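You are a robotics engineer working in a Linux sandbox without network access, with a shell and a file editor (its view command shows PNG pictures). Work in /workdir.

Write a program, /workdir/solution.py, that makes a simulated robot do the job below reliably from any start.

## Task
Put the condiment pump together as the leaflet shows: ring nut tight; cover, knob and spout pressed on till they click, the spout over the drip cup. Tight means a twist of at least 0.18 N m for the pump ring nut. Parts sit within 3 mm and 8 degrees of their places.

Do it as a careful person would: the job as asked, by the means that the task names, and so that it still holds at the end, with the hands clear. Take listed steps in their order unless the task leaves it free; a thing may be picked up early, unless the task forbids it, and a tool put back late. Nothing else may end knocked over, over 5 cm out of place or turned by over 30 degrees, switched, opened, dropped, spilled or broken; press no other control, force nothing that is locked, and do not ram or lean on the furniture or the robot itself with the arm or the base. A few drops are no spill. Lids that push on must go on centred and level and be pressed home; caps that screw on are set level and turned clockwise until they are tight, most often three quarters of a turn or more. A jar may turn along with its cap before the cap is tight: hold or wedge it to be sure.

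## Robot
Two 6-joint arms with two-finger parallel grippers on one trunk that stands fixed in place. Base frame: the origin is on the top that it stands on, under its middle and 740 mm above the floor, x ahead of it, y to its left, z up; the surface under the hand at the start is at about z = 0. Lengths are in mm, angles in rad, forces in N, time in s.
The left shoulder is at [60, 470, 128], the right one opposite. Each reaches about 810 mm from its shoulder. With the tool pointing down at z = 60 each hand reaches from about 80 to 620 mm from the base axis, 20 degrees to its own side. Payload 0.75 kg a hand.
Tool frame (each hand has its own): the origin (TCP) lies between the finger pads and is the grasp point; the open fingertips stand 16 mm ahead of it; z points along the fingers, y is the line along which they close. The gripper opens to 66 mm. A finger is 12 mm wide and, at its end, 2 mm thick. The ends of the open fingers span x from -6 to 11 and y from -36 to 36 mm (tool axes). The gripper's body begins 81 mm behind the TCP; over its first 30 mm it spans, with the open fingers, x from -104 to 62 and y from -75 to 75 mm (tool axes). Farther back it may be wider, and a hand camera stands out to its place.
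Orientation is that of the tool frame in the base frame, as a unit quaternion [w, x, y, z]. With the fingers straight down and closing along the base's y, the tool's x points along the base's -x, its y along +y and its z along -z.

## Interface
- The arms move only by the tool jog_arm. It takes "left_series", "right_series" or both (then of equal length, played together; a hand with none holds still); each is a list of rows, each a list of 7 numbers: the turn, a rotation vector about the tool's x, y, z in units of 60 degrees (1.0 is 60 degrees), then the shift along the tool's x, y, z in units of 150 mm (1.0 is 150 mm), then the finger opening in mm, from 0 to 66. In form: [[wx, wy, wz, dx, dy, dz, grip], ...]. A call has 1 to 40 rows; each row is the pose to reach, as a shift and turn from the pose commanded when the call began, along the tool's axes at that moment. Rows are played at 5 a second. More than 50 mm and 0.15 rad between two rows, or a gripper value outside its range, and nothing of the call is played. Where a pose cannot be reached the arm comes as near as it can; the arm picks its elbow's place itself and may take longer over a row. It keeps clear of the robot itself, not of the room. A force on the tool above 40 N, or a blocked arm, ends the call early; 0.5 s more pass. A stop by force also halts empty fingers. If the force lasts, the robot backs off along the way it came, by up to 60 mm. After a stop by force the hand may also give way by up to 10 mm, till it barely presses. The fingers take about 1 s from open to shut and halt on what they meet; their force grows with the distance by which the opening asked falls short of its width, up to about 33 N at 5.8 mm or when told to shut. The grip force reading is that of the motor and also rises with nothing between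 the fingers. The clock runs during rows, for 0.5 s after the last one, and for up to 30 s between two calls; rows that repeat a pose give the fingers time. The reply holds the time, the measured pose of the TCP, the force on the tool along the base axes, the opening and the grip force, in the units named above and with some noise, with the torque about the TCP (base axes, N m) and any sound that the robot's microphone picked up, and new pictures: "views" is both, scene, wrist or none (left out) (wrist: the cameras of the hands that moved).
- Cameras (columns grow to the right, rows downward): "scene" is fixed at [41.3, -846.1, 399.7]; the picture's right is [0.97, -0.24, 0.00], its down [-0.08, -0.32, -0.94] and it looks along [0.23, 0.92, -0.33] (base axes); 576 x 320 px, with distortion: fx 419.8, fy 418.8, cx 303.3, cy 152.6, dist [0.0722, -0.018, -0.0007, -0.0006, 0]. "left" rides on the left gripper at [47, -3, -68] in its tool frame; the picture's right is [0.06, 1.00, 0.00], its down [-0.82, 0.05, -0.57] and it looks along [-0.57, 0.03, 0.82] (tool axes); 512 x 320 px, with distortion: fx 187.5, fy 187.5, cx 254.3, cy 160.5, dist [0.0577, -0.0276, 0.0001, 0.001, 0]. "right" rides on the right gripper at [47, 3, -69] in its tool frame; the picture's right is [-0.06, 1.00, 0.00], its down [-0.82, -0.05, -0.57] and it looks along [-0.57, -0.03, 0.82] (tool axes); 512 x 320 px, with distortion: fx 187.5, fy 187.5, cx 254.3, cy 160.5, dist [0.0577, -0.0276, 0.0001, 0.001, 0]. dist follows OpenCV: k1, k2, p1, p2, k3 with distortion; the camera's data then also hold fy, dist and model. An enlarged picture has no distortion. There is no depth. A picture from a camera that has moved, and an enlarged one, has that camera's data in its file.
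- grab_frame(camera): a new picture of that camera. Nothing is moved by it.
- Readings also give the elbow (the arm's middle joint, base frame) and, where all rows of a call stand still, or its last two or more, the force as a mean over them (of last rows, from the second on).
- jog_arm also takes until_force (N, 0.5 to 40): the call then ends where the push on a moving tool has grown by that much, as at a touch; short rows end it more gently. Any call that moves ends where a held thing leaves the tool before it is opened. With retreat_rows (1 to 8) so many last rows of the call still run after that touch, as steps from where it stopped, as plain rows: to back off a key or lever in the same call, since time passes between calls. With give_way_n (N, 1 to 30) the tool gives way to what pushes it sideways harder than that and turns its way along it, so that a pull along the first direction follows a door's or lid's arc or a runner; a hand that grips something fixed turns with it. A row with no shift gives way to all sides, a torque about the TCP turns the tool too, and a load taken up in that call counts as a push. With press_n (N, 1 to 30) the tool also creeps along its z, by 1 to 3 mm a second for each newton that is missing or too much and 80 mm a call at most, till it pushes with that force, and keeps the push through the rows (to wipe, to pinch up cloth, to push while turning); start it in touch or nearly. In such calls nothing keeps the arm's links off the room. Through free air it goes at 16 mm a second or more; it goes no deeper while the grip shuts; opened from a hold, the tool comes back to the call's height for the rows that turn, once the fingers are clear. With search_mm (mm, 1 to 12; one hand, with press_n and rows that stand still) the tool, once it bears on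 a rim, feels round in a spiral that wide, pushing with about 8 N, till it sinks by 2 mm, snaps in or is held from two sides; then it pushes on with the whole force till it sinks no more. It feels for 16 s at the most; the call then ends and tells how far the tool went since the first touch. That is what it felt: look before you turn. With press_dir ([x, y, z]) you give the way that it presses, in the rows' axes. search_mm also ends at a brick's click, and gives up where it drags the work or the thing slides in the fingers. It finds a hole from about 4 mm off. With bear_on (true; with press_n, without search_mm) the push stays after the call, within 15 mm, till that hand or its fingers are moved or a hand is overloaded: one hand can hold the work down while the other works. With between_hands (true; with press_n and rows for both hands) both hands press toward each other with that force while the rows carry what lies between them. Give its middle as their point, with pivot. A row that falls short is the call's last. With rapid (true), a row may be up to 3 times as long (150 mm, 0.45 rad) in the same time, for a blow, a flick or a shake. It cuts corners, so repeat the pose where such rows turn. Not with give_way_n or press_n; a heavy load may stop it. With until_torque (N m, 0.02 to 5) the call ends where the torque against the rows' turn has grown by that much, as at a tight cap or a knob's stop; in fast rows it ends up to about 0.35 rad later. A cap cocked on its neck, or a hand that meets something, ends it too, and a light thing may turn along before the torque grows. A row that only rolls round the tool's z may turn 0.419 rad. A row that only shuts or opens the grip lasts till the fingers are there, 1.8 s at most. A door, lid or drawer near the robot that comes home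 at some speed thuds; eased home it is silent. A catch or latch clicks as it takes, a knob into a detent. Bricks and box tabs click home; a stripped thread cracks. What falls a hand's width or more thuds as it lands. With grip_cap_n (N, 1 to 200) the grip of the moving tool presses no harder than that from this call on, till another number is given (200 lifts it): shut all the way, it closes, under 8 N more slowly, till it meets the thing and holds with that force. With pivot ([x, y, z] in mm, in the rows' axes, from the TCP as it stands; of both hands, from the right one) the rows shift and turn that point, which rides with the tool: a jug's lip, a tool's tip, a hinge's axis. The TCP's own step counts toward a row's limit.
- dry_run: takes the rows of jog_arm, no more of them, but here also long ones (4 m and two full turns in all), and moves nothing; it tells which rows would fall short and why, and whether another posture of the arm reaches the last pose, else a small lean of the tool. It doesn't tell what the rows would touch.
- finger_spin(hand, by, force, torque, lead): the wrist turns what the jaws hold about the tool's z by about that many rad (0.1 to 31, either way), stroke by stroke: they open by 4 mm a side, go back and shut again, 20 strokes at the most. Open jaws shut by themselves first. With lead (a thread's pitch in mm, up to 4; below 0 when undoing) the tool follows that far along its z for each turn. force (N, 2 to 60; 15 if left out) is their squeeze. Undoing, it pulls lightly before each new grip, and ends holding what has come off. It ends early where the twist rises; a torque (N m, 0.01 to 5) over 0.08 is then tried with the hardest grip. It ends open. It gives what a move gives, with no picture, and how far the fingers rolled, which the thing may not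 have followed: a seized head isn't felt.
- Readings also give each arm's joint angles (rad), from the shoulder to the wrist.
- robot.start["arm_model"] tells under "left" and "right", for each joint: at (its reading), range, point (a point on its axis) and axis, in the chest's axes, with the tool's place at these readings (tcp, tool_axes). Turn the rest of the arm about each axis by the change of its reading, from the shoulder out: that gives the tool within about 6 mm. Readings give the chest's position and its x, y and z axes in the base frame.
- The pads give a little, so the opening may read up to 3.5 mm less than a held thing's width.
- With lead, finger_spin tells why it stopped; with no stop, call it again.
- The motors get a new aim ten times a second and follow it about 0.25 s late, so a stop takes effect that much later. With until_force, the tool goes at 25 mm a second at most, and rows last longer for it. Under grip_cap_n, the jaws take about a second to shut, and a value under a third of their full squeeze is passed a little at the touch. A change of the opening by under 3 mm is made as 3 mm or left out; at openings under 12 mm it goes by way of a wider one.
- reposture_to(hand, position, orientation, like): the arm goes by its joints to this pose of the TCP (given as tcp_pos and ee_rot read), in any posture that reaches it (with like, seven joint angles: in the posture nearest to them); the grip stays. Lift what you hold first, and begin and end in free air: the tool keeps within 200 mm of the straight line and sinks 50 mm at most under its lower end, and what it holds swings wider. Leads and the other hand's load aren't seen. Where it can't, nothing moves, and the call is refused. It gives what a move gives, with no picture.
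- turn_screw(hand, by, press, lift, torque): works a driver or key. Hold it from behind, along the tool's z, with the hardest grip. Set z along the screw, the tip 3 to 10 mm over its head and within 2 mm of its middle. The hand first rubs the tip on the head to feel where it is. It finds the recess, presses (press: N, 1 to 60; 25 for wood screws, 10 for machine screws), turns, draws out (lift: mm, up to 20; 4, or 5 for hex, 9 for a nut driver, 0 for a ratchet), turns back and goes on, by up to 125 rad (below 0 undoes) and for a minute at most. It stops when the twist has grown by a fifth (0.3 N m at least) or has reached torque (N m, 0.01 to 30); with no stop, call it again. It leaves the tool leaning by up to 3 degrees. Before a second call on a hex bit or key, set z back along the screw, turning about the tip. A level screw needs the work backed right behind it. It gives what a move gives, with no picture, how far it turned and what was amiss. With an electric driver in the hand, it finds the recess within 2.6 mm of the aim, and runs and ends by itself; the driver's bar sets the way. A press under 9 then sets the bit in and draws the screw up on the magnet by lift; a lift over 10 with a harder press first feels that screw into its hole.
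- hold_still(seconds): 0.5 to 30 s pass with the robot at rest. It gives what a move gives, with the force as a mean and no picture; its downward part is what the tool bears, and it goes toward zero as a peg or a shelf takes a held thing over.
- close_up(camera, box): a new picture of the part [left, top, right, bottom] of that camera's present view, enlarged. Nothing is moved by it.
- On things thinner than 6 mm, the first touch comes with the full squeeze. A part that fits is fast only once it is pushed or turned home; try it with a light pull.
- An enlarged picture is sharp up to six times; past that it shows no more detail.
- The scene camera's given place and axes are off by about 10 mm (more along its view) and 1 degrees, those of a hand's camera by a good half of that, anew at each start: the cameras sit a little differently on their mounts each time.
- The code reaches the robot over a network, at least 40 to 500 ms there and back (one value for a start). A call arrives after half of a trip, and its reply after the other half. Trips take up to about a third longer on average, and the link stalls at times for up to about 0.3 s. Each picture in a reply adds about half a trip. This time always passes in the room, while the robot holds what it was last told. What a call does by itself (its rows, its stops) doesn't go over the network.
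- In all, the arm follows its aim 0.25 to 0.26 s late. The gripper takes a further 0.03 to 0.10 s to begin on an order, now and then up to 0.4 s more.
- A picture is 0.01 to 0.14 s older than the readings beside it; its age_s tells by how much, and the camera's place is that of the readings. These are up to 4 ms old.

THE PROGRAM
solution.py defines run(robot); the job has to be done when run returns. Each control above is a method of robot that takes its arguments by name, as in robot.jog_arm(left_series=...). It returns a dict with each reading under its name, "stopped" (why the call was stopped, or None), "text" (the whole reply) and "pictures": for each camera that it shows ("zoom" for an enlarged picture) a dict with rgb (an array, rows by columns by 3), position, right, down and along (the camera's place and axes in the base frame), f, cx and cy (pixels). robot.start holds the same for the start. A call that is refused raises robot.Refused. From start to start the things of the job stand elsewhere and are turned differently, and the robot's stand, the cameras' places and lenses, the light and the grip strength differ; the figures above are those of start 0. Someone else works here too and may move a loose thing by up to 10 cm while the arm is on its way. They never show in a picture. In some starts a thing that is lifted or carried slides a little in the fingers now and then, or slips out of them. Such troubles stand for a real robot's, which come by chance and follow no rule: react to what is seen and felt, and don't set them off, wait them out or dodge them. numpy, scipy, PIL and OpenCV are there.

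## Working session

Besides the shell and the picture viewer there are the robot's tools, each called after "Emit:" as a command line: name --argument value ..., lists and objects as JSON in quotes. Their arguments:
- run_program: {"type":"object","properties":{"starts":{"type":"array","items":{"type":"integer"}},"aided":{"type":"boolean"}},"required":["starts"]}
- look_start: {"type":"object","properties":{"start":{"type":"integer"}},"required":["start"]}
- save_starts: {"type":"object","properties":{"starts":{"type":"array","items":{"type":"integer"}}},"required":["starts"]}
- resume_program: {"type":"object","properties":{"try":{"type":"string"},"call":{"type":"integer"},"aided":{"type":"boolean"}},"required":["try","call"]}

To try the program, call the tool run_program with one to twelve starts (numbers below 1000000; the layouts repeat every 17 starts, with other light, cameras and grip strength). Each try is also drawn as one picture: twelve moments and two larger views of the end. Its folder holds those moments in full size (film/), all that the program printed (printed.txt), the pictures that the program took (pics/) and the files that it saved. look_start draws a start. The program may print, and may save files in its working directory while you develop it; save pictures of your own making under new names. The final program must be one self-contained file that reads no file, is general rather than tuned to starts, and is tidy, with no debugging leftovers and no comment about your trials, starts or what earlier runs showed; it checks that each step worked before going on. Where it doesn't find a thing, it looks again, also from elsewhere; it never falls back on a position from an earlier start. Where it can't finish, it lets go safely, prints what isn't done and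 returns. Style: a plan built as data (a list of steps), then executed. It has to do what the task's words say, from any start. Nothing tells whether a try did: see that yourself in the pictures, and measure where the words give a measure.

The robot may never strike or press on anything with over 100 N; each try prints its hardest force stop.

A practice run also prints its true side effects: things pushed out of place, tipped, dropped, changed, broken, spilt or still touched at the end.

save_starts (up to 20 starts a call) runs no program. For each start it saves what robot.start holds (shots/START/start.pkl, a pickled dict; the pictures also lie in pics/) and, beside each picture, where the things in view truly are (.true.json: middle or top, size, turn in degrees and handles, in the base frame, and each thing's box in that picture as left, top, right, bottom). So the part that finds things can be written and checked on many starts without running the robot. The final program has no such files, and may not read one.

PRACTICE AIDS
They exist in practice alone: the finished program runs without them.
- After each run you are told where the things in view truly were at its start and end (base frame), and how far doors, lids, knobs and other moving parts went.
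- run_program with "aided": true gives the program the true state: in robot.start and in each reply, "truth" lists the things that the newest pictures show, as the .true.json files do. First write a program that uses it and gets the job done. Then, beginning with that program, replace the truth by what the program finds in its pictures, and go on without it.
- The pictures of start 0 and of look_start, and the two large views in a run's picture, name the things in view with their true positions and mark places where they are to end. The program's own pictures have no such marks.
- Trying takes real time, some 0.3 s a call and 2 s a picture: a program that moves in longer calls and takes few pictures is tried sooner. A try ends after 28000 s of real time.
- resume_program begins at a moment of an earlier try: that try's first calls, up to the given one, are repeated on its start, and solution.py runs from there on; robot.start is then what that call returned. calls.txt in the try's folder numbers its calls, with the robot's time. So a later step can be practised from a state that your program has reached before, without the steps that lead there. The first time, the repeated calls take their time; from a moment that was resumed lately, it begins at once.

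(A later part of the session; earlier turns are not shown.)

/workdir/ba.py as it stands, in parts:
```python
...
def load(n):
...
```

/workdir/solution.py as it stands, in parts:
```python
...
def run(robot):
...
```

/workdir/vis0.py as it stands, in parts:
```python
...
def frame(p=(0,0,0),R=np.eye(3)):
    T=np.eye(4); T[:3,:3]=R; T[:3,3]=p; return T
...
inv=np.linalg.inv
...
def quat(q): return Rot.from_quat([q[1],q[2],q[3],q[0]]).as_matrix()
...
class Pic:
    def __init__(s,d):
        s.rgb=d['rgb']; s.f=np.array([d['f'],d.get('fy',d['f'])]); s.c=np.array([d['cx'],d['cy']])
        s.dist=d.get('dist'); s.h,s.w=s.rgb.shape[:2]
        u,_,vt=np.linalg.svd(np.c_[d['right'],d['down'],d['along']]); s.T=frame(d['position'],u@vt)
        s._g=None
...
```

View /workdir/v/a.png

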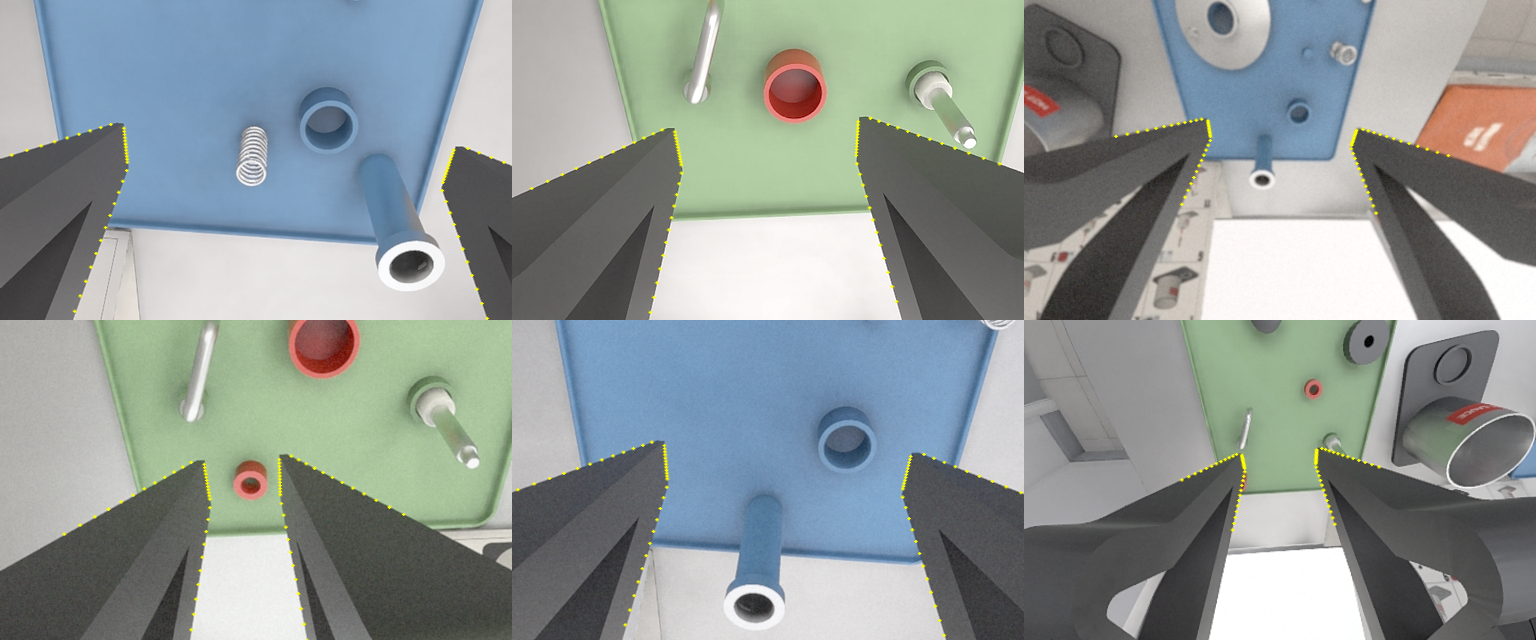

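```bash
cd /workdir
mkdir -p src; cat > src/p1_shapes.py <<'EOF'
"""Assemble the condiment pump with two arms.

The hand cameras match outline models of the parts to the edges in their pictures. One Kalman
filter turns these matches into the places of the parts and the errors of the arms. PLAN, at the
end of the file, lists the leaflet's steps; each is carried out, checked and, if need be, repeated.

Lengths are in mm and angles in rad. A pose is a 4 x 4 matrix, a twist is a shift and a turn.
"""
from dataclasses import dataclass
from functools import cached_property

import cv2
import numpy as np
from numpy.linalg import inv, norm
from scipy.spatial import ConvexHull, cKDTree
from scipy.spatial.transform import Rotation

DEG = np.pi / 180
X, Y, Z = np.eye(3)


class Trouble(Exception):
    """A step did not go as it should."""


# ---------------------------------------------------------------- geometry

def pose(shift=(0, 0, 0), turn=(0, 0, 0)):
    result = np.eye(4)
    result[:3, :3] = cv2.Rodrigues(np.asarray(turn, float))[0]
    result[:3, 3] = shift
    return result


def turned(axis, angle):
    return pose(turn=axis * angle)


def twisted(twist):
    return pose(twist[:3], twist[3:])


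def twist_of(frame):
    return np.r_[frame[:3, 3], Rotation.from_matrix(frame[:3, :3]).as_rotvec()]


def moved(frame, points):
    return np.asarray(points) @ frame[:3, :3].T + frame[:3, 3]


def raised(frame, height):
    return pose(Z * height) @ frame


def unit(vectors):
    return vectors / np.maximum(norm(vectors, axis=-1, keepdims=True), 1e-9)


def wrapped(angle):
    return (angle + np.pi) % (2 * np.pi) - np.pi


def heading(vector):
    return np.arctan2(vector[1], vector[0])


def angle_between(a, b):
    return np.arccos(np.clip(unit(a) @ unit(b), -1, 1))


def adjoint(frame):
    """Matrix that takes a twist in the frame's own axes to the outer axes."""
    rotation = frame[:3, :3]
    result = np.kron(np.eye(2), rotation)
    result[:3, 3:] = np.cross(frame[:3, 3], rotation.T).T
    return result


def spread(shift, height, tilt, yaw):
    """Covariance of a pose, from its standard deviations in mm and degrees."""
    return np.diag(np.square([shift, shift, height, tilt * DEG, tilt * DEG, yaw * DEG]))


def steps_along(start, end, step, least=2, most=40):
    count = int(np.clip(norm(np.subtract(end, start)) / step, least, most))
    return start + (np.arange(count)[:, None] + 0.5) / count * np.subtract(end, start)


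def circle(radius, height, count):
    angles = np.linspace(0, 2 * np.pi, count, endpoint=False)
    ring = np.c_[np.cos(angles), np.sin(angles), np.zeros(count)]
    return ring * radius + Z * height, np.cross(Z, ring)


def stacked(pairs):
    pairs = list(pairs) + [(np.zeros((0, 3)),) * 2]
    return tuple(np.vstack(column) for column in zip(*pairs))


# ---------------------------------------------------------------- solids

class Solid:
    """A piece of a thing: its edges as seen from an eye, its inside and its surface points."""

    def edges(self, eye, step):
        raise NotImplementedError

    def inside(self, points):
        return np.zeros(points.shape[:-1], bool)

    def surface(self):
        return stacked(self.edges(eye * 1000, 4) for eye in (X, Y, Z))[0]


class Lathe(Solid):
    """A turned piece, given by its profile of (radius, height); blunt corners show no edge."""
    GRID = 8

    def __init__(self, profile, at=(0, 0), blunt=()):
        self.profile = np.array(profile, float)
        self.at = np.r_[at, 0.0]
        self.blunt = blunt
        cells = np.round(self.profile * self.GRID + (0, 4)).astype(np.int32)
        filled = cv2.fillPoly(np.zeros(cells.max(0)[::-1] + 4, np.uint8), [cells], 1)
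        self.filled = cv2.erode(filled, np.ones((5, 5), np.uint8)) > 0

    def inside(self, points):
        local = (points - self.at) * self.GRID
        rows = np.clip(local[..., 2] + 4.5, 0, self.filled.shape[0] - 1)
        columns = np.minimum(np.hypot(local[..., 0], local[..., 1]) + 0.5, self.filled.shape[1] - 1)
        return self.filled[rows.astype(int), columns.astype(int)]

    def edges(self, eye, step):
        eye = eye - self.at
        found = [circle(r, z, int(np.clip(2 * np.pi * r / step, 10, 110)))
                 for i, (r, z) in enumerate(self.profile) if r > 0 and i not in self.blunt]
        for (r0, z0), (r1, z1) in zip(self.profile, self.profile[1:]):
            if z1 - z0 < 3 or r0 == 0:
                continue
            cosine = (r0 + (r1 - r0) * (eye[2] - z0) / (z1 - z0)) / max(norm(eye[:2]), 1e-6)
            for side in (1, -1) if abs(cosine) < 0.95 else ():
                angle = heading(eye) + side * np.arccos(cosine)
                out = np.array([np.cos(angle), np.sin(angle), 0])
                found.append(line(r0 * out + z0 * Z, r1 * out + z1 * Z, step))
        points, tangents = stacked(found)
        return points + self.at, tangents

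    def surface(self):
        rings = np.vstack([self.profile] + [steps_along(a, b, 5, 0) for a, b in zip(self.profile, self.profile[1:])])
        return np.vstack([circle(r, z, int(1.5 * r) + 1)[0] for r, z in rings]) + self.at


def line(start, end, step):
    points = steps_along(start, end, step)
    return points, np.tile(unit(np.subtract(end, start)), (len(points), 1))


class Lines(Solid):
    def __init__(self, segments):
        self.segments = np.array(segments, float)

    def edges(self, eye, step):
        return stacked(line(start, end, step) for start, end in self.segments)


class Plate(Lines):
    """A flat rectangle with round corners."""
    CORNER = 15

    def __init__(self, size, heights, at=(0, 0), solid=True):
        self.half, self.heights, self.solid = np.array(size) / 2, heights, solid
        self.at = np.r_[at, 0.0]
        (x, y), corner = self.half, self.CORNER
        sides = [[(corner - x, y), (x - corner, y)], [(x, corner - y), (x, y - corner)]]
        super().__init__([[np.r_[np.multiply(end, sign), z] + self.at for end in side]
                          for side in sides for sign in (1, -1) for z in heights])

    def inside(self, points):
        local = points - self.at
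        beyond = norm(np.maximum(np.abs(local[..., :2]) - self.half + self.CORNER, 0), axis=-1)
        return (beyond < self.CORNER - 0.3) & (local[..., 2] < self.heights[-1] - 0.2) & (local[..., 2] > -1)

    def surface(self):
        x, y = np.meshgrid(*[np.linspace(-half, half, int(half / 2)) for half in self.half])
        points = np.c_[x.ravel(), y.ravel(), np.full(x.size, self.heights[-1])]
        rim = (np.abs(points[:, :2]) > self.half - 5).any(1)
        return points[rim | self.solid] + self.at


class Tube(Solid):
    """A bent wire or pipe, given by points on its middle line."""

    def __init__(self, path, radius):
        self.path, self.radius = np.array(path, float), radius
        self.run = np.r_[0, np.cumsum(norm(np.diff(self.path, axis=0), axis=1))]

    def edges(self, eye, step):
        along = np.linspace(0, self.run[-1], int(np.clip(self.run[-1] / step, 12, 160)))
        middle = np.column_stack([np.interp(along, self.run, column) for column in self.path.T])
        tangents = unit(np.gradient(middle, axis=0))
        across = np.cross(tangents, unit(eye - middle))
        clear = norm(across, axis=1) > 0.45
        return stacked(((middle + side * self.radius * unit(across))[clear], tangents[clear]) for side in (1, -1))


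class Sphere(Solid):
    def __init__(self, radius):
        self.radius = radius

    def edges(self, eye, step):
        sight = eye - Z * self.radius
        sine = self.radius / norm(sight)
        points, tangents = circle(self.radius * np.sqrt(1 - sine ** 2), self.radius * sine, 40)
        facing = Rotation.align_vectors(unit(sight), Z)[0]
        return facing.apply(points) + Z * self.radius, facing.apply(tangents)


class Block:
    """A convex piece of the hand."""

    def __init__(self, corners):
        self.corners = np.array(corners, float)
        self.planes = np.unique(ConvexHull(self.corners).equations.round(4), axis=0)

    def distance(self, points):
        return (points @ self.planes[:, :3].T + self.planes[:, 3]).max(-1)

    def hides(self, eye, points, margin):
        start = self.planes[:, :3] @ eye + self.planes[:, 3] - margin
        slope = (points - eye) @ self.planes[:, :3].T + 1e-9
        crossing = -start / slope
        enter = np.where(slope < 0, crossing, 0).max(1, initial=0)
        return enter < np.where(slope > 0, crossing, 1).min(1, initial=1)


def box(xs, ys, zs):
    return [(x, y, z) for x in xs for y in ys for z in zs]


def coil(radius, wire, height, turns, closed):
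    """Middle line of a spring whose end turns lie close."""
    turn = np.linspace(0, turns, 400)
    rise = np.interp(turn, (0, closed[0], turns - closed[0], turns),
                     (wire, wire + closed[1], height - wire - closed[1], height - wire))
    return np.c_[radius * np.cos(2 * np.pi * turn), radius * np.sin(2 * np.pi * turn), rise]


def arch(start, top, reach, end, bend):
    """Middle line of a pipe that rises, runs along x and points down again."""
    angles = np.linspace(0, np.pi / 2, 8)
    rising = [(bend - bend * np.cos(a), 0, top - bend + bend * np.sin(a)) for a in angles]
    return [(0, 0, start)] + rising + [(reach - x, 0, z) for x, _, z in rising[::-1]] + [(reach, 0, end)]


# ---------------------------------------------------------------- the hand and the things

FINGER = (box((-2, 9), (0, 2), (16,)) + box((-21, 19), (1, 24), (-35,))
          + box((-32, 21), (1, 25), (-50,)) + box((-30, 12), (1, 25), (-81,)))
FINGERS = {side: Block(np.multiply(FINGER, (1, side, 1))) for side in (1, -1)}
FINGER_EDGES = np.array([[(8.3, 2.2, 14.5), (14.1, 14.8, -14.6)], [(7.2, 0, 15.4), (-0.3, -0.1, 15.1)],
                         [(-1.9, 0, 14.3), (-12.4, 2.9, -14.8)]])
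PALM = [Block(box((-36, 14), (-75, 75), (-115, -81))), Block(box((0, 62), (-18, 18), (-108, -79))),
        Block(box((-104, -20), (-34, 34), (-140, -81))), Block(box((-52, 22), (-46, 46), (-230, -110)))]


def hand_blocks(gap):
    """The hand's pieces, each with its shift in the tool's axes."""
    return [(block, Y * side * gap / 2) for side, block in FINGERS.items()] + [(block, 0 * Y) for block in PALM]


TRAY_FLOOR = 4
TRAY = Plate((330, 280), (1.5, 10), solid=False)
CUP_RING = (99.5, 0)
NIPPLE = (42, 0)

SOLIDS = {
    "blue tray": [TRAY],
    "green tray": [TRAY],
    "jar": [Lathe([(0, 12), (55, 12), (55, 112), (52.2, 112), (52.2, 14), (0, 14)], blunt=(4,)),
            Lathe([(21.8, 12), (25, 12), (25, 17), (21.8, 17)], CUP_RING),
            Plate((200, 130), (1.5, 11.5), (35, 0))],
    "cover": [Lathe([(49, 0), (51.5, 0), (51.5, 8), (58, 8), (58, 12.2), (18.7, 12.2), (19, 32), (15.8, 32),
                     (15.3, 30), (15.3, 8), (49, 8)], blunt=(8,)),
              Lathe([(0, 12), (5, 12.2), (5, 23), (4, 24), (0, 24)], NIPPLE)],
    "barrel": [Lathe([(0, 0), (13.5, 0), (14.4, 1), (14.4, 107), (18.5, 107), (18.5, 115), (12.1, 115),
                      (11, 112), (11, 5), (0, 5)], blunt=(1, 7, 8))],
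    "ball": [Sphere(7)],
    "spring": [Tube(coil(8.7, 1, 55, 10, (1, 2)), 1)],
    "plunger": [Lathe([(0, 0), (10.25, 0), (10.25, 24), (9, 25), (6, 25), (6, 78), (4, 79), (4, 88.5),
                       (3, 90), (0, 90)], blunt=(3, 6, 7))],
    "nut": [Lathe([(20, 0), (25.25, 0), (25.25, 25), (6.55, 25), (6.55, 21), (20, 21)], blunt=(4, 5))],
    "collar": [Lathe([(6.7, 0), (12.5, 0), (12.5, 16), (7.5, 16), (6.7, 14.5)], blunt=(4,))],
    "knob": [Lathe([(0, 0), (11, 0), (11, 12.5), (19.9, 12.5), (19.9, 23.6), (18, 26), (0, 27)], blunt=(5,))],
    "cup": [Lathe([(0, 0), (19.5, 0), (20.4, 1), (20.5, 30), (17.4, 30), (17.4, 3), (0, 3)], blunt=(1,))],
    "spout": [Lathe([(5, 0), (9.5, 0), (9.5, 28), (7.5, 31), (5, 31)], blunt=(2,)),
              Tube(arch(31, 53, 57.5, 29, 11), 5)],
}
EOF
cat > src/p2_vision.py <<'EOF'


# ---------------------------------------------------------------- pictures

def sample(image, pixels):
    pixels = pixels.astype(np.float32)
    return cv2.remap(image, pixels[..., 0], pixels[..., 1], cv2.INTER_LINEAR)


def camera_pose(data):
    result = pose(data["position"])
    result[:3, :3] = Rotation.from_matrix(np.c_[data["right"], data["down"], data["along"]]).as_matrix()
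    return result


class Picture:
    """A picture with its lens, and the edges in it."""
    DIRECTIONS = 8

    def __init__(self, data):
        self.rgb = data["rgb"]
        self.size = np.array(self.rgb.shape[1::-1])
        self.focal = np.array([data["f"], data.get("fy", data["f"])])
        self.middle = np.array([data["cx"], data["cy"]])
        self.distortion = data.get("dist")
        self.maps = {}

    def project(self, points):
        """Pixels of points that are given in the camera's axes."""
        flat = points[..., :2] / np.maximum(points[..., 2:], 1)
        if self.distortion is not None:
            k1, k2, p1, p2, _ = self.distortion
            square = np.minimum((flat ** 2).sum(-1, keepdims=True), 2.8)
            mixed = 2 * flat @ (p2, p1)
            flat = flat * (1 + k1 * square + k2 * square ** 2 + mixed[..., None]) + square * (p2, p1)
        return flat * self.focal + self.middle

    def shows(self, points, border=3):
        pixels = self.project(points)
        return (points[..., 2] > 15) & ((pixels > border) & (pixels < self.size - 1 - border)).all(-1)

    def normals(self, points, tangents):
        pixels = self.project(points)
        return pixels, unit(self.project(points + 0.05 * tangents) - pixels)[..., ::-1] * (-1, 1)

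    @cached_property
    def gradients(self):
        smooth = cv2.GaussianBlur(self.rgb.astype(np.float32), (0, 0), 1.0)
        return [cv2.Sobel(smooth, -1, *order, scale=1 / 8) for order in ((1, 0), (0, 1))]

    @cached_property
    def faint(self):
        """Edge strength that just stands out from the grain."""
        return max(2.0, 2.2 * float(np.quantile(norm(self.gradients[0][::3, ::3], axis=-1), 0.4)))

    @staticmethod
    def strength(dx, dy, nx, ny):
        across, along = dx * nx + dy * ny, dy * nx - dx * ny
        size = [np.sqrt(np.einsum("...i,...i", part, part)) for part in (across, along)]
        return np.maximum(size[0] - 0.6 * size[1], 0)

    def nearest_edges(self, pixels, normals, gate):
        """For each pixel the offset of the likeliest edge along its normal, and a weight up to 1."""
        reach = int(2.5 * gate) + 3
        offsets = np.arange(-reach, reach + 1)
        places = pixels[:, None] + offsets[:, None] * normals[:, None]
        profile = self.strength(*[sample(g, places) for g in self.gradients], *normals.T[:, :, None, None])
        before, peak, after = profile[:, :-2], profile[:, 1:-1], profile[:, 2:]
        exact = offsets[1:-1] + np.clip((before - after) / np.minimum(before - 2 * peak + after, -1e-6) / 2, -1, 1)
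        weight = ((peak >= before) & (peak > after)) * peak ** 2 / (peak ** 2 + self.faint ** 2)
        weight = weight * np.exp(-0.5 * (exact / gate) ** 2)
        best = np.arange(len(pixels)), weight.argmax(1)
        return exact[best], weight[best]

    def edge_map(self, slack):
        """For each direction, how surely such an edge runs within slack pixels of each pixel."""
        if slack not in self.maps:
            if slack == 0:
                angles = np.arange(self.DIRECTIONS) * np.pi / self.DIRECTIONS
                layers = [self.strength(*self.gradients, float(np.cos(a)), float(np.sin(a))) ** 2 for a in angles]
                layers = [layer / (layer + (2 * self.faint) ** 2) for layer in layers]
            else:
                disc = cv2.getStructuringElement(cv2.MORPH_ELLIPSE, (2 * (slack // 2) + 1,) * 2)
                layers = [cv2.GaussianBlur(cv2.dilate(layer, disc), (0, 0), 0.5 * slack) for layer in self.edge_map(0)]
            self.maps[slack] = np.array(layers, np.float32)
        return self.maps[slack]

    def support(self, points, tangents, slack):
        """Mean edge support of outlines (one in each row of points) with the given tangents."""
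        normals = self.normals(points[len(points) // 2], tangents)[1]
        layer = np.round(np.arctan2(normals[:, 1], normals[:, 0]) * self.DIRECTIONS / np.pi).astype(int)
        pixels = self.project(points) + 0.5
        within = np.clip(pixels, 0, self.size - 1)
        cells = within.astype(int)
        values = self.edge_map(slack)[layer % self.DIRECTIONS, cells[..., 1], cells[..., 0]]
        return np.where((pixels == within).all(-1), values, 0.1).mean(-1)


# ---------------------------------------------------------------- matching an outline

RAY = np.r_[np.arange(0.8, 8, 0.9), np.arange(8, 150, 2.5)]


def unhidden(solids, eye, points):
    rays = points[:, None] + RAY[:, None] * unit(eye - points)[:, None]
    return ~np.any([solid.inside(rays).any(1) for solid in solids], axis=0)


def outline(solids, eye, step):
    """Points and tangents of the edges of a thing that an eye sees, all in the thing's axes."""
    points, tangents = stacked(solid.edges(eye, step) for solid in solids)
    seen = unhidden(solids, eye, points)
    return points[seen], tangents[seen]


@dataclass
class Match:
    """A thing's pose as a picture shows it: a twist from the expected pose, and what backs it."""
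    twist: np.ndarray
    information: np.ndarray
    pull: np.ndarray
    quality: float
    merit: float


def edge_slopes(picture, view, points, tangents):
    """Pixels and normals of an outline, and how far a twist of the thing shifts each edge point."""
    seen = moved(view, points)
    pixels, normals = picture.normals(seen, tangents @ view[:3, :3].T)
    depth = np.maximum(seen[:, 2:], 1)
    slope = np.c_[normals, -(normals * seen[:, :2] / depth).sum(1)] * picture.focal[0] / depth @ view[:3, :3]
    return pixels, normals, np.c_[slope, np.cross(points, slope)]


def refine(picture, view, points, tangents, covariance, twist, gates):
    """Pull an outline onto the nearest edges, within ever narrower gates."""
    stiffness = inv(covariance)
    for gate in gates:
        pixels, normals, slopes = edge_slopes(picture, view @ twisted(twist), points, tangents)
        offsets, weights = picture.nearest_edges(pixels, normals, gate)
        information = slopes.T @ (slopes * weights[:, None]) / gate ** 2
        pull = slopes.T @ (weights * offsets) / gate ** 2
        step = np.linalg.solve(information + stiffness, pull - stiffness @ twist)
        pull = pull + information @ twist
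        twist = twist_of(twisted(twist) @ twisted(step))
    quality = weights.mean()
    return Match(twist, information, pull, quality, quality - 0.004 * twist @ stiffness @ twist)


def likely_twists(picture, view, points, tangents, covariance, width):
    """The few best places of an outline that may lie width pixels off, by a random search."""
    random = np.random.default_rng(0)
    few = slice(None, None, len(points) // 90 + 1)
    points, tangents = points[few], tangents[few] @ view[:3, :3].T
    root = np.linalg.cholesky(covariance)
    best, scale, count = np.zeros((1, 6)), 1.3, 2500
    while True:
        draws = np.vstack([best, best[random.integers(len(best), size=count)] + scale * random.normal(size=(count, 6))])
        draws[len(draws) // 2] = best[0]
        twists = draws @ root.T
        placed = points @ Rotation.from_rotvec(twists[:, 3:]).as_matrix().transpose(0, 2, 1) + twists[:, None, :3]
        slack = int(2 ** np.clip(np.round(np.log2(width * scale / 4)), 0, 4))
        merit = picture.support(moved(view, placed), tangents, slack) - 0.003 * (draws ** 2).sum(1)
        best = draws[np.argsort(-merit)[:40]]
        scale, count = scale * 0.45, 1200
        if width * scale < 2:
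            return best[[0, 2, 6, 15, 35]] @ root.T


def match(picture, view, visible, covariance):
    """Find a thing near its expected pose view; visible gives its outline for a pose."""
    points, tangents = visible(view)
    if len(points) < 12:
        return None
    slopes = edge_slopes(picture, view, points, tangents)[2]
    width = np.sqrt(((slopes @ covariance) * slopes).sum(1).mean())
    starts = [np.zeros(6)]
    if width > 2:
        starts += list(likely_twists(picture, view, points, tangents, covariance, width))
    best = max((refine(picture, view, points, tangents, covariance, start, (3, 2, 1.5, 1.2)) for start in starts),
               key=lambda found: found.merit)
    points, tangents = visible(view @ twisted(best.twist))
    if len(points) < 12:
        return None
    return refine(picture, view, points, tangents, covariance, best.twist, (1.5, 1.2, 1.2, 1.2))
EOF
cat > build.py <<'EOF'
import glob,sys
src=''.join(open(f).read() for f in sorted(glob.glob('/workdir/src/p[0-9]*.py')))
open('/workdir/lib.py','w').write(src)
if len(sys.argv)>1 and sys.argv[1]=='final': open('/workdir/solution.py','w').write(src)
elif len(sys.argv)>1: open('/workdir/solution.py','w').write(src+'\n\n'+open('/workdir/src/dev.py').read()+'\n'+open(f'/workdir/src/{sys.argv[1]}.py').read()*(sys.argv[1]!='dev'))
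EOF
python3 build.py; python3 - <<'EOF'
import pickle,numpy as np,cv2,mont
from vis0 import *
D=pickle.load(open('v/ba.pkl','rb'))
for n,(am,O,V) in D.items():
  for h in('left','right'):
    W=[v for v in V if v['cam']==h]
    A=np.vstack([np.c_[quat(v['r'][h+'_ee_rot']),np.eye(3)] for v in W]); b=np.concatenate([v['T0'][:3,3]-v['r'][h+'_tcp_pos'] for v in W])
    x=np.linalg.lstsq(A,b,rcond=None)[0]; print(n,h,x,(A@x-b).std())
EOF
```

```text
13 left [ 47.05  -2.81 -68.8    0.02   0.83  -0.5 ] 0.16633456572445643
13 right [ 47.02   2.83 -68.23  -1.    -0.21  -0.05] 0.1660839291633579
5 left [ 47.09  -2.85 -68.15  -0.02  -0.73   0.16] 0.18285473002847444
5 right [ 47.02   2.79 -68.84   0.97   0.14  -0.58] 0.15381800524198433
4 left [ 47.02  -2.79 -68.33   0.17  -0.62  -0.02] 0.1607847451583091
4 right [ 47.01   2.81 -68.68   0.7    0.39  -0.42] 0.17958924188518763
```

```bash
cd /workdir; ls; ls src; wc -l src/*; cat build.py
```

```text
ba.py
ba2.py
base0.py
build.py
fing.py
fr.py
kin.py
lib.py
mont.py
pics
rect.py
rect2.py
runs
shots
solution.py
src
start0
v
vis0.py
p1_shapes.py
p2_vision.py
  297 src/p1_shapes.py
  185 src/p2_vision.py
  482 total
import glob,sys
src=''.join(open(f).read() for f in sorted(glob.glob('/workdir/src/p[0-9]*.py')))
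open('/workdir/lib.py','w').write(src)
if len(sys.argv)>1 and sys.argv[1]=='final': open('/workdir/solution.py','w').write(src)
elif len(sys.argv)>1: open('/workdir/solution.py','w').write(src+'\n\n'+open('/workdir/src/dev.py').read()+'\n'+open(f'/workdir/src/{sys.argv[1]}.py').read()*(sys.argv[1]!='dev'))
```

```bash
cd /workdir; cat src/p1_shapes.py
```

```text
"""Assemble the condiment pump with two arms.

The hand cameras match outline models of the parts to the edges in their pictures. One Kalman
filter turns these matches into the places of the parts and the errors of the arms. PLAN, at the
end of the file, lists the leaflet's steps; each is carried out, checked and, if need be, repeated.

Lengths are in mm and angles in rad. A pose is a 4 x 4 matrix, a twist is a shift and a turn.
"""
from dataclasses import dataclass
from functools import cached_property

import cv2
import numpy as np
from numpy.linalg import inv, norm
from scipy.spatial import ConvexHull, cKDTree
from scipy.spatial.transform import Rotation

DEG = np.pi / 180
X, Y, Z = np.eye(3)


class Trouble(Exception):
    """A step did not go as it should."""


# ---------------------------------------------------------------- geometry

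def pose(shift=(0, 0, 0), turn=(0, 0, 0)):
    result = np.eye(4)
    result[:3, :3] = cv2.Rodrigues(np.asarray(turn, float))[0]
    result[:3, 3] = shift
    return result


def turned(axis, angle):
    return pose(turn=axis * angle)


def twisted(twist):
    return pose(twist[:3], twist[3:])


def twist_of(frame):
    return np.r_[frame[:3, 3], Rotation.from_matrix(frame[:3, :3]).as_rotvec()]


def moved(frame, points):
    return np.asarray(points) @ frame[:3, :3].T + frame[:3, 3]


def raised(frame, height):
    return pose(Z * height) @ frame


def unit(vectors):
    return vectors / np.maximum(norm(vectors, axis=-1, keepdims=True), 1e-9)


def wrapped(angle):
    return (angle + np.pi) % (2 * np.pi) - np.pi


def heading(vector):
    return np.arctan2(vector[1], vector[0])


def angle_between(a, b):
    return np.arccos(np.clip(unit(a) @ unit(b), -1, 1))


def adjoint(frame):
    """Matrix that takes a twist in the frame's own axes to the outer axes."""
    rotation = frame[:3, :3]
    result = np.kron(np.eye(2), rotation)
    result[:3, 3:] = np.cross(frame[:3, 3], rotation.T).T
    return result


def spread(shift, height, tilt, yaw):
    """Covariance of a pose, from its standard deviations in mm and degrees."""
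    return np.diag(np.square([shift, shift, height, tilt * DEG, tilt * DEG, yaw * DEG]))


def steps_along(start, end, step, least=2, most=40):
    count = int(np.clip(norm(np.subtract(end, start)) / step, least, most))
    return start + (np.arange(count)[:, None] + 0.5) / count * np.subtract(end, start)


def circle(radius, height, count):
    angles = np.linspace(0, 2 * np.pi, count, endpoint=False)
    ring = np.c_[np.cos(angles), np.sin(angles), np.zeros(count)]
    return ring * radius + Z * height, np.cross(Z, ring)


def stacked(pairs):
    pairs = list(pairs) + [(np.zeros((0, 3)),) * 2]
    return tuple(np.vstack(column) for column in zip(*pairs))


# ---------------------------------------------------------------- solids

class Solid:
    """A piece of a thing: its edges as seen from an eye, its inside and its surface points."""

    def edges(self, eye, step):
        raise NotImplementedError

    def inside(self, points):
        return np.zeros(points.shape[:-1], bool)

    def surface(self):
        return stacked(self.edges(eye * 1000, 4) for eye in (X, Y, Z))[0]


class Lathe(Solid):
    """A turned piece, given by its profile of (radius, height); blunt corners show no edge."""
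    GRID = 8

    def __init__(self, profile, at=(0, 0), blunt=()):
        self.profile = np.array(profile, float)
        self.at = np.r_[at, 0.0]
        self.blunt = blunt
        cells = np.round(self.profile * self.GRID + (0, 4)).astype(np.int32)
        filled = cv2.fillPoly(np.zeros(cells.max(0)[::-1] + 4, np.uint8), [cells], 1)
        self.filled = cv2.erode(filled, np.ones((5, 5), np.uint8)) > 0

    def inside(self, points):
        local = (points - self.at) * self.GRID
        rows = np.clip(local[..., 2] + 4.5, 0, self.filled.shape[0] - 1)
        columns = np.minimum(np.hypot(local[..., 0], local[..., 1]) + 0.5, self.filled.shape[1] - 1)
        return self.filled[rows.astype(int), columns.astype(int)]

    def edges(self, eye, step):
        eye = eye - self.at
        found = [circle(r, z, int(np.clip(2 * np.pi * r / step, 10, 110)))
                 for i, (r, z) in enumerate(self.profile) if r > 0 and i not in self.blunt]
        for (r0, z0), (r1, z1) in zip(self.profile, self.profile[1:]):
            if z1 - z0 < 3 or r0 == 0:
                continue
            cosine = (r0 + (r1 - r0) * (eye[2] - z0) / (z1 - z0)) / max(norm(eye[:2]), 1e-6)
            for side in (1, -1) if abs(cosine) < 0.95 else ():
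                angle = heading(eye) + side * np.arccos(cosine)
                out = np.array([np.cos(angle), np.sin(angle), 0])
                found.append(line(r0 * out + z0 * Z, r1 * out + z1 * Z, step))
        points, tangents = stacked(found)
        return points + self.at, tangents

    def surface(self):
        rings = np.vstack([self.profile] + [steps_along(a, b, 5, 0) for a, b in zip(self.profile, self.profile[1:])])
        return np.vstack([circle(r, z, int(1.5 * r) + 1)[0] for r, z in rings]) + self.at


def line(start, end, step):
    points = steps_along(start, end, step)
    return points, np.tile(unit(np.subtract(end, start)), (len(points), 1))


class Lines(Solid):
    def __init__(self, segments):
        self.segments = np.array(segments, float)

    def edges(self, eye, step):
        return stacked(line(start, end, step) for start, end in self.segments)


class Plate(Lines):
    """A flat rectangle with round corners."""
    CORNER = 15

    def __init__(self, size, heights, at=(0, 0), solid=True):
        self.half, self.heights, self.solid = np.array(size) / 2, heights, solid
        self.at = np.r_[at, 0.0]
        (x, y), corner = self.half, self.CORNER
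        sides = [[(corner - x, y), (x - corner, y)], [(x, corner - y), (x, y - corner)]]
        super().__init__([[np.r_[np.multiply(end, sign), z] + self.at for end in side]
                          for side in sides for sign in (1, -1) for z in heights])

    def inside(self, points):
        local = points - self.at
        beyond = norm(np.maximum(np.abs(local[..., :2]) - self.half + self.CORNER, 0), axis=-1)
        return (beyond < self.CORNER - 0.3) & (local[..., 2] < self.heights[-1] - 0.2) & (local[..., 2] > -1)

    def surface(self):
        x, y = np.meshgrid(*[np.linspace(-half, half, int(half / 2)) for half in self.half])
        points = np.c_[x.ravel(), y.ravel(), np.full(x.size, self.heights[-1])]
        rim = (np.abs(points[:, :2]) > self.half - 5).any(1)
        return points[rim | self.solid] + self.at


class Tube(Solid):
    """A bent wire or pipe, given by points on its middle line."""

    def __init__(self, path, radius):
        self.path, self.radius = np.array(path, float), radius
        self.run = np.r_[0, np.cumsum(norm(np.diff(self.path, axis=0), axis=1))]

    def edges(self, eye, step):
        along = np.linspace(0, self.run[-1], int(np.clip(self.run[-1] / step, 12, 160)))
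        middle = np.column_stack([np.interp(along, self.run, column) for column in self.path.T])
        tangents = unit(np.gradient(middle, axis=0))
        across = np.cross(tangents, unit(eye - middle))
        clear = norm(across, axis=1) > 0.45
        return stacked(((middle + side * self.radius * unit(across))[clear], tangents[clear]) for side in (1, -1))


class Sphere(Solid):
    def __init__(self, radius):
        self.radius = radius

    def edges(self, eye, step):
        sight = eye - Z * self.radius
        sine = self.radius / norm(sight)
        points, tangents = circle(self.radius * np.sqrt(1 - sine ** 2), self.radius * sine, 40)
        facing = Rotation.align_vectors(unit(sight), Z)[0]
        return facing.apply(points) + Z * self.radius, facing.apply(tangents)


class Block:
    """A convex piece of the hand."""

    def __init__(self, corners):
        self.corners = np.array(corners, float)
        self.planes = np.unique(ConvexHull(self.corners).equations.round(4), axis=0)

    def distance(self, points):
        return (points @ self.planes[:, :3].T + self.planes[:, 3]).max(-1)

    def hides(self, eye, points, margin):
        start = self.planes[:, :3] @ eye + self.planes[:, 3] - margin
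        slope = (points - eye) @ self.planes[:, :3].T + 1e-9
        crossing = -start / slope
        enter = np.where(slope < 0, crossing, 0).max(1, initial=0)
        return enter < np.where(slope > 0, crossing, 1).min(1, initial=1)


def box(xs, ys, zs):
    return [(x, y, z) for x in xs for y in ys for z in zs]


def coil(radius, wire, height, turns, closed):
    """Middle line of a spring whose end turns lie close."""
    turn = np.linspace(0, turns, 400)
    rise = np.interp(turn, (0, closed[0], turns - closed[0], turns),
                     (wire, wire + closed[1], height - wire - closed[1], height - wire))
    return np.c_[radius * np.cos(2 * np.pi * turn), radius * np.sin(2 * np.pi * turn), rise]


def arch(start, top, reach, end, bend):
    """Middle line of a pipe that rises, runs along x and points down again."""
    angles = np.linspace(0, np.pi / 2, 8)
    rising = [(bend - bend * np.cos(a), 0, top - bend + bend * np.sin(a)) for a in angles]
    return [(0, 0, start)] + rising + [(reach - x, 0, z) for x, _, z in rising[::-1]] + [(reach, 0, end)]


# ---------------------------------------------------------------- the hand and the things

FINGER = (box((-2, 9), (0, 2), (16,)) + box((-21, 19), (1, 24), (-35,))
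          + box((-32, 21), (1, 25), (-50,)) + box((-30, 12), (1, 25), (-81,)))
FINGERS = {side: Block(np.multiply(FINGER, (1, side, 1))) for side in (1, -1)}
FINGER_EDGES = np.array([[(8.3, 2.2, 14.5), (14.1, 14.8, -14.6)], [(7.2, 0, 15.4), (-0.3, -0.1, 15.1)],
                         [(-1.9, 0, 14.3), (-12.4, 2.9, -14.8)]])
PALM = [Block(box((-36, 14), (-75, 75), (-115, -81))), Block(box((0, 62), (-18, 18), (-108, -79))),
        Block(box((-104, -20), (-34, 34), (-140, -81))), Block(box((-52, 22), (-46, 46), (-230, -110)))]


def hand_blocks(gap):
    """The hand's pieces, each with its shift in the tool's axes."""
    return [(block, Y * side * gap / 2) for side, block in FINGERS.items()] + [(block, 0 * Y) for block in PALM]


TRAY_FLOOR = 4
TRAY = Plate((330, 280), (1.5, 10), solid=False)
CUP_RING = (99.5, 0)
NIPPLE = (42, 0)

SOLIDS = {
    "blue tray": [TRAY],
    "green tray": [TRAY],
    "jar": [Lathe([(0, 12), (55, 12), (55, 112), (52.2, 112), (52.2, 14), (0, 14)], blunt=(4,)),
            Lathe([(21.8, 12), (25, 12), (25, 17), (21.8, 17)], CUP_RING),
            Plate((200, 130), (1.5, 11.5), (35, 0))],
    "cover": [Lathe([(49, 0), (51.5, 0), (51.5, 8), (58, 8), (58, 12.2), (18.7, 12.2), (19, 32), (15.8, 32),
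                     (15.3, 30), (15.3, 8), (49, 8)], blunt=(8,)),
              Lathe([(0, 12), (5, 12.2), (5, 23), (4, 24), (0, 24)], NIPPLE)],
    "barrel": [Lathe([(0, 0), (13.5, 0), (14.4, 1), (14.4, 107), (18.5, 107), (18.5, 115), (12.1, 115),
                      (11, 112), (11, 5), (0, 5)], blunt=(1, 7, 8))],
    "ball": [Sphere(7)],
    "spring": [Tube(coil(8.7, 1, 55, 10, (1, 2)), 1)],
    "plunger": [Lathe([(0, 0), (10.25, 0), (10.25, 24), (9, 25), (6, 25), (6, 78), (4, 79), (4, 88.5),
                       (3, 90), (0, 90)], blunt=(3, 6, 7))],
    "nut": [Lathe([(20, 0), (25.25, 0), (25.25, 25), (6.55, 25), (6.55, 21), (20, 21)], blunt=(4, 5))],
    "collar": [Lathe([(6.7, 0), (12.5, 0), (12.5, 16), (7.5, 16), (6.7, 14.5)], blunt=(4,))],
    "knob": [Lathe([(0, 0), (11, 0), (11, 12.5), (19.9, 12.5), (19.9, 23.6), (18, 26), (0, 27)], blunt=(5,))],
    "cup": [Lathe([(0, 0), (19.5, 0), (20.4, 1), (20.5, 30), (17.4, 30), (17.4, 3), (0, 3)], blunt=(1,))],
    "spout": [Lathe([(5, 0), (9.5, 0), (9.5, 28), (7.5, 31), (5, 31)], blunt=(2,)),
              Tube(arch(31, 53, 57.5, 29, 11), 5)],
}
```

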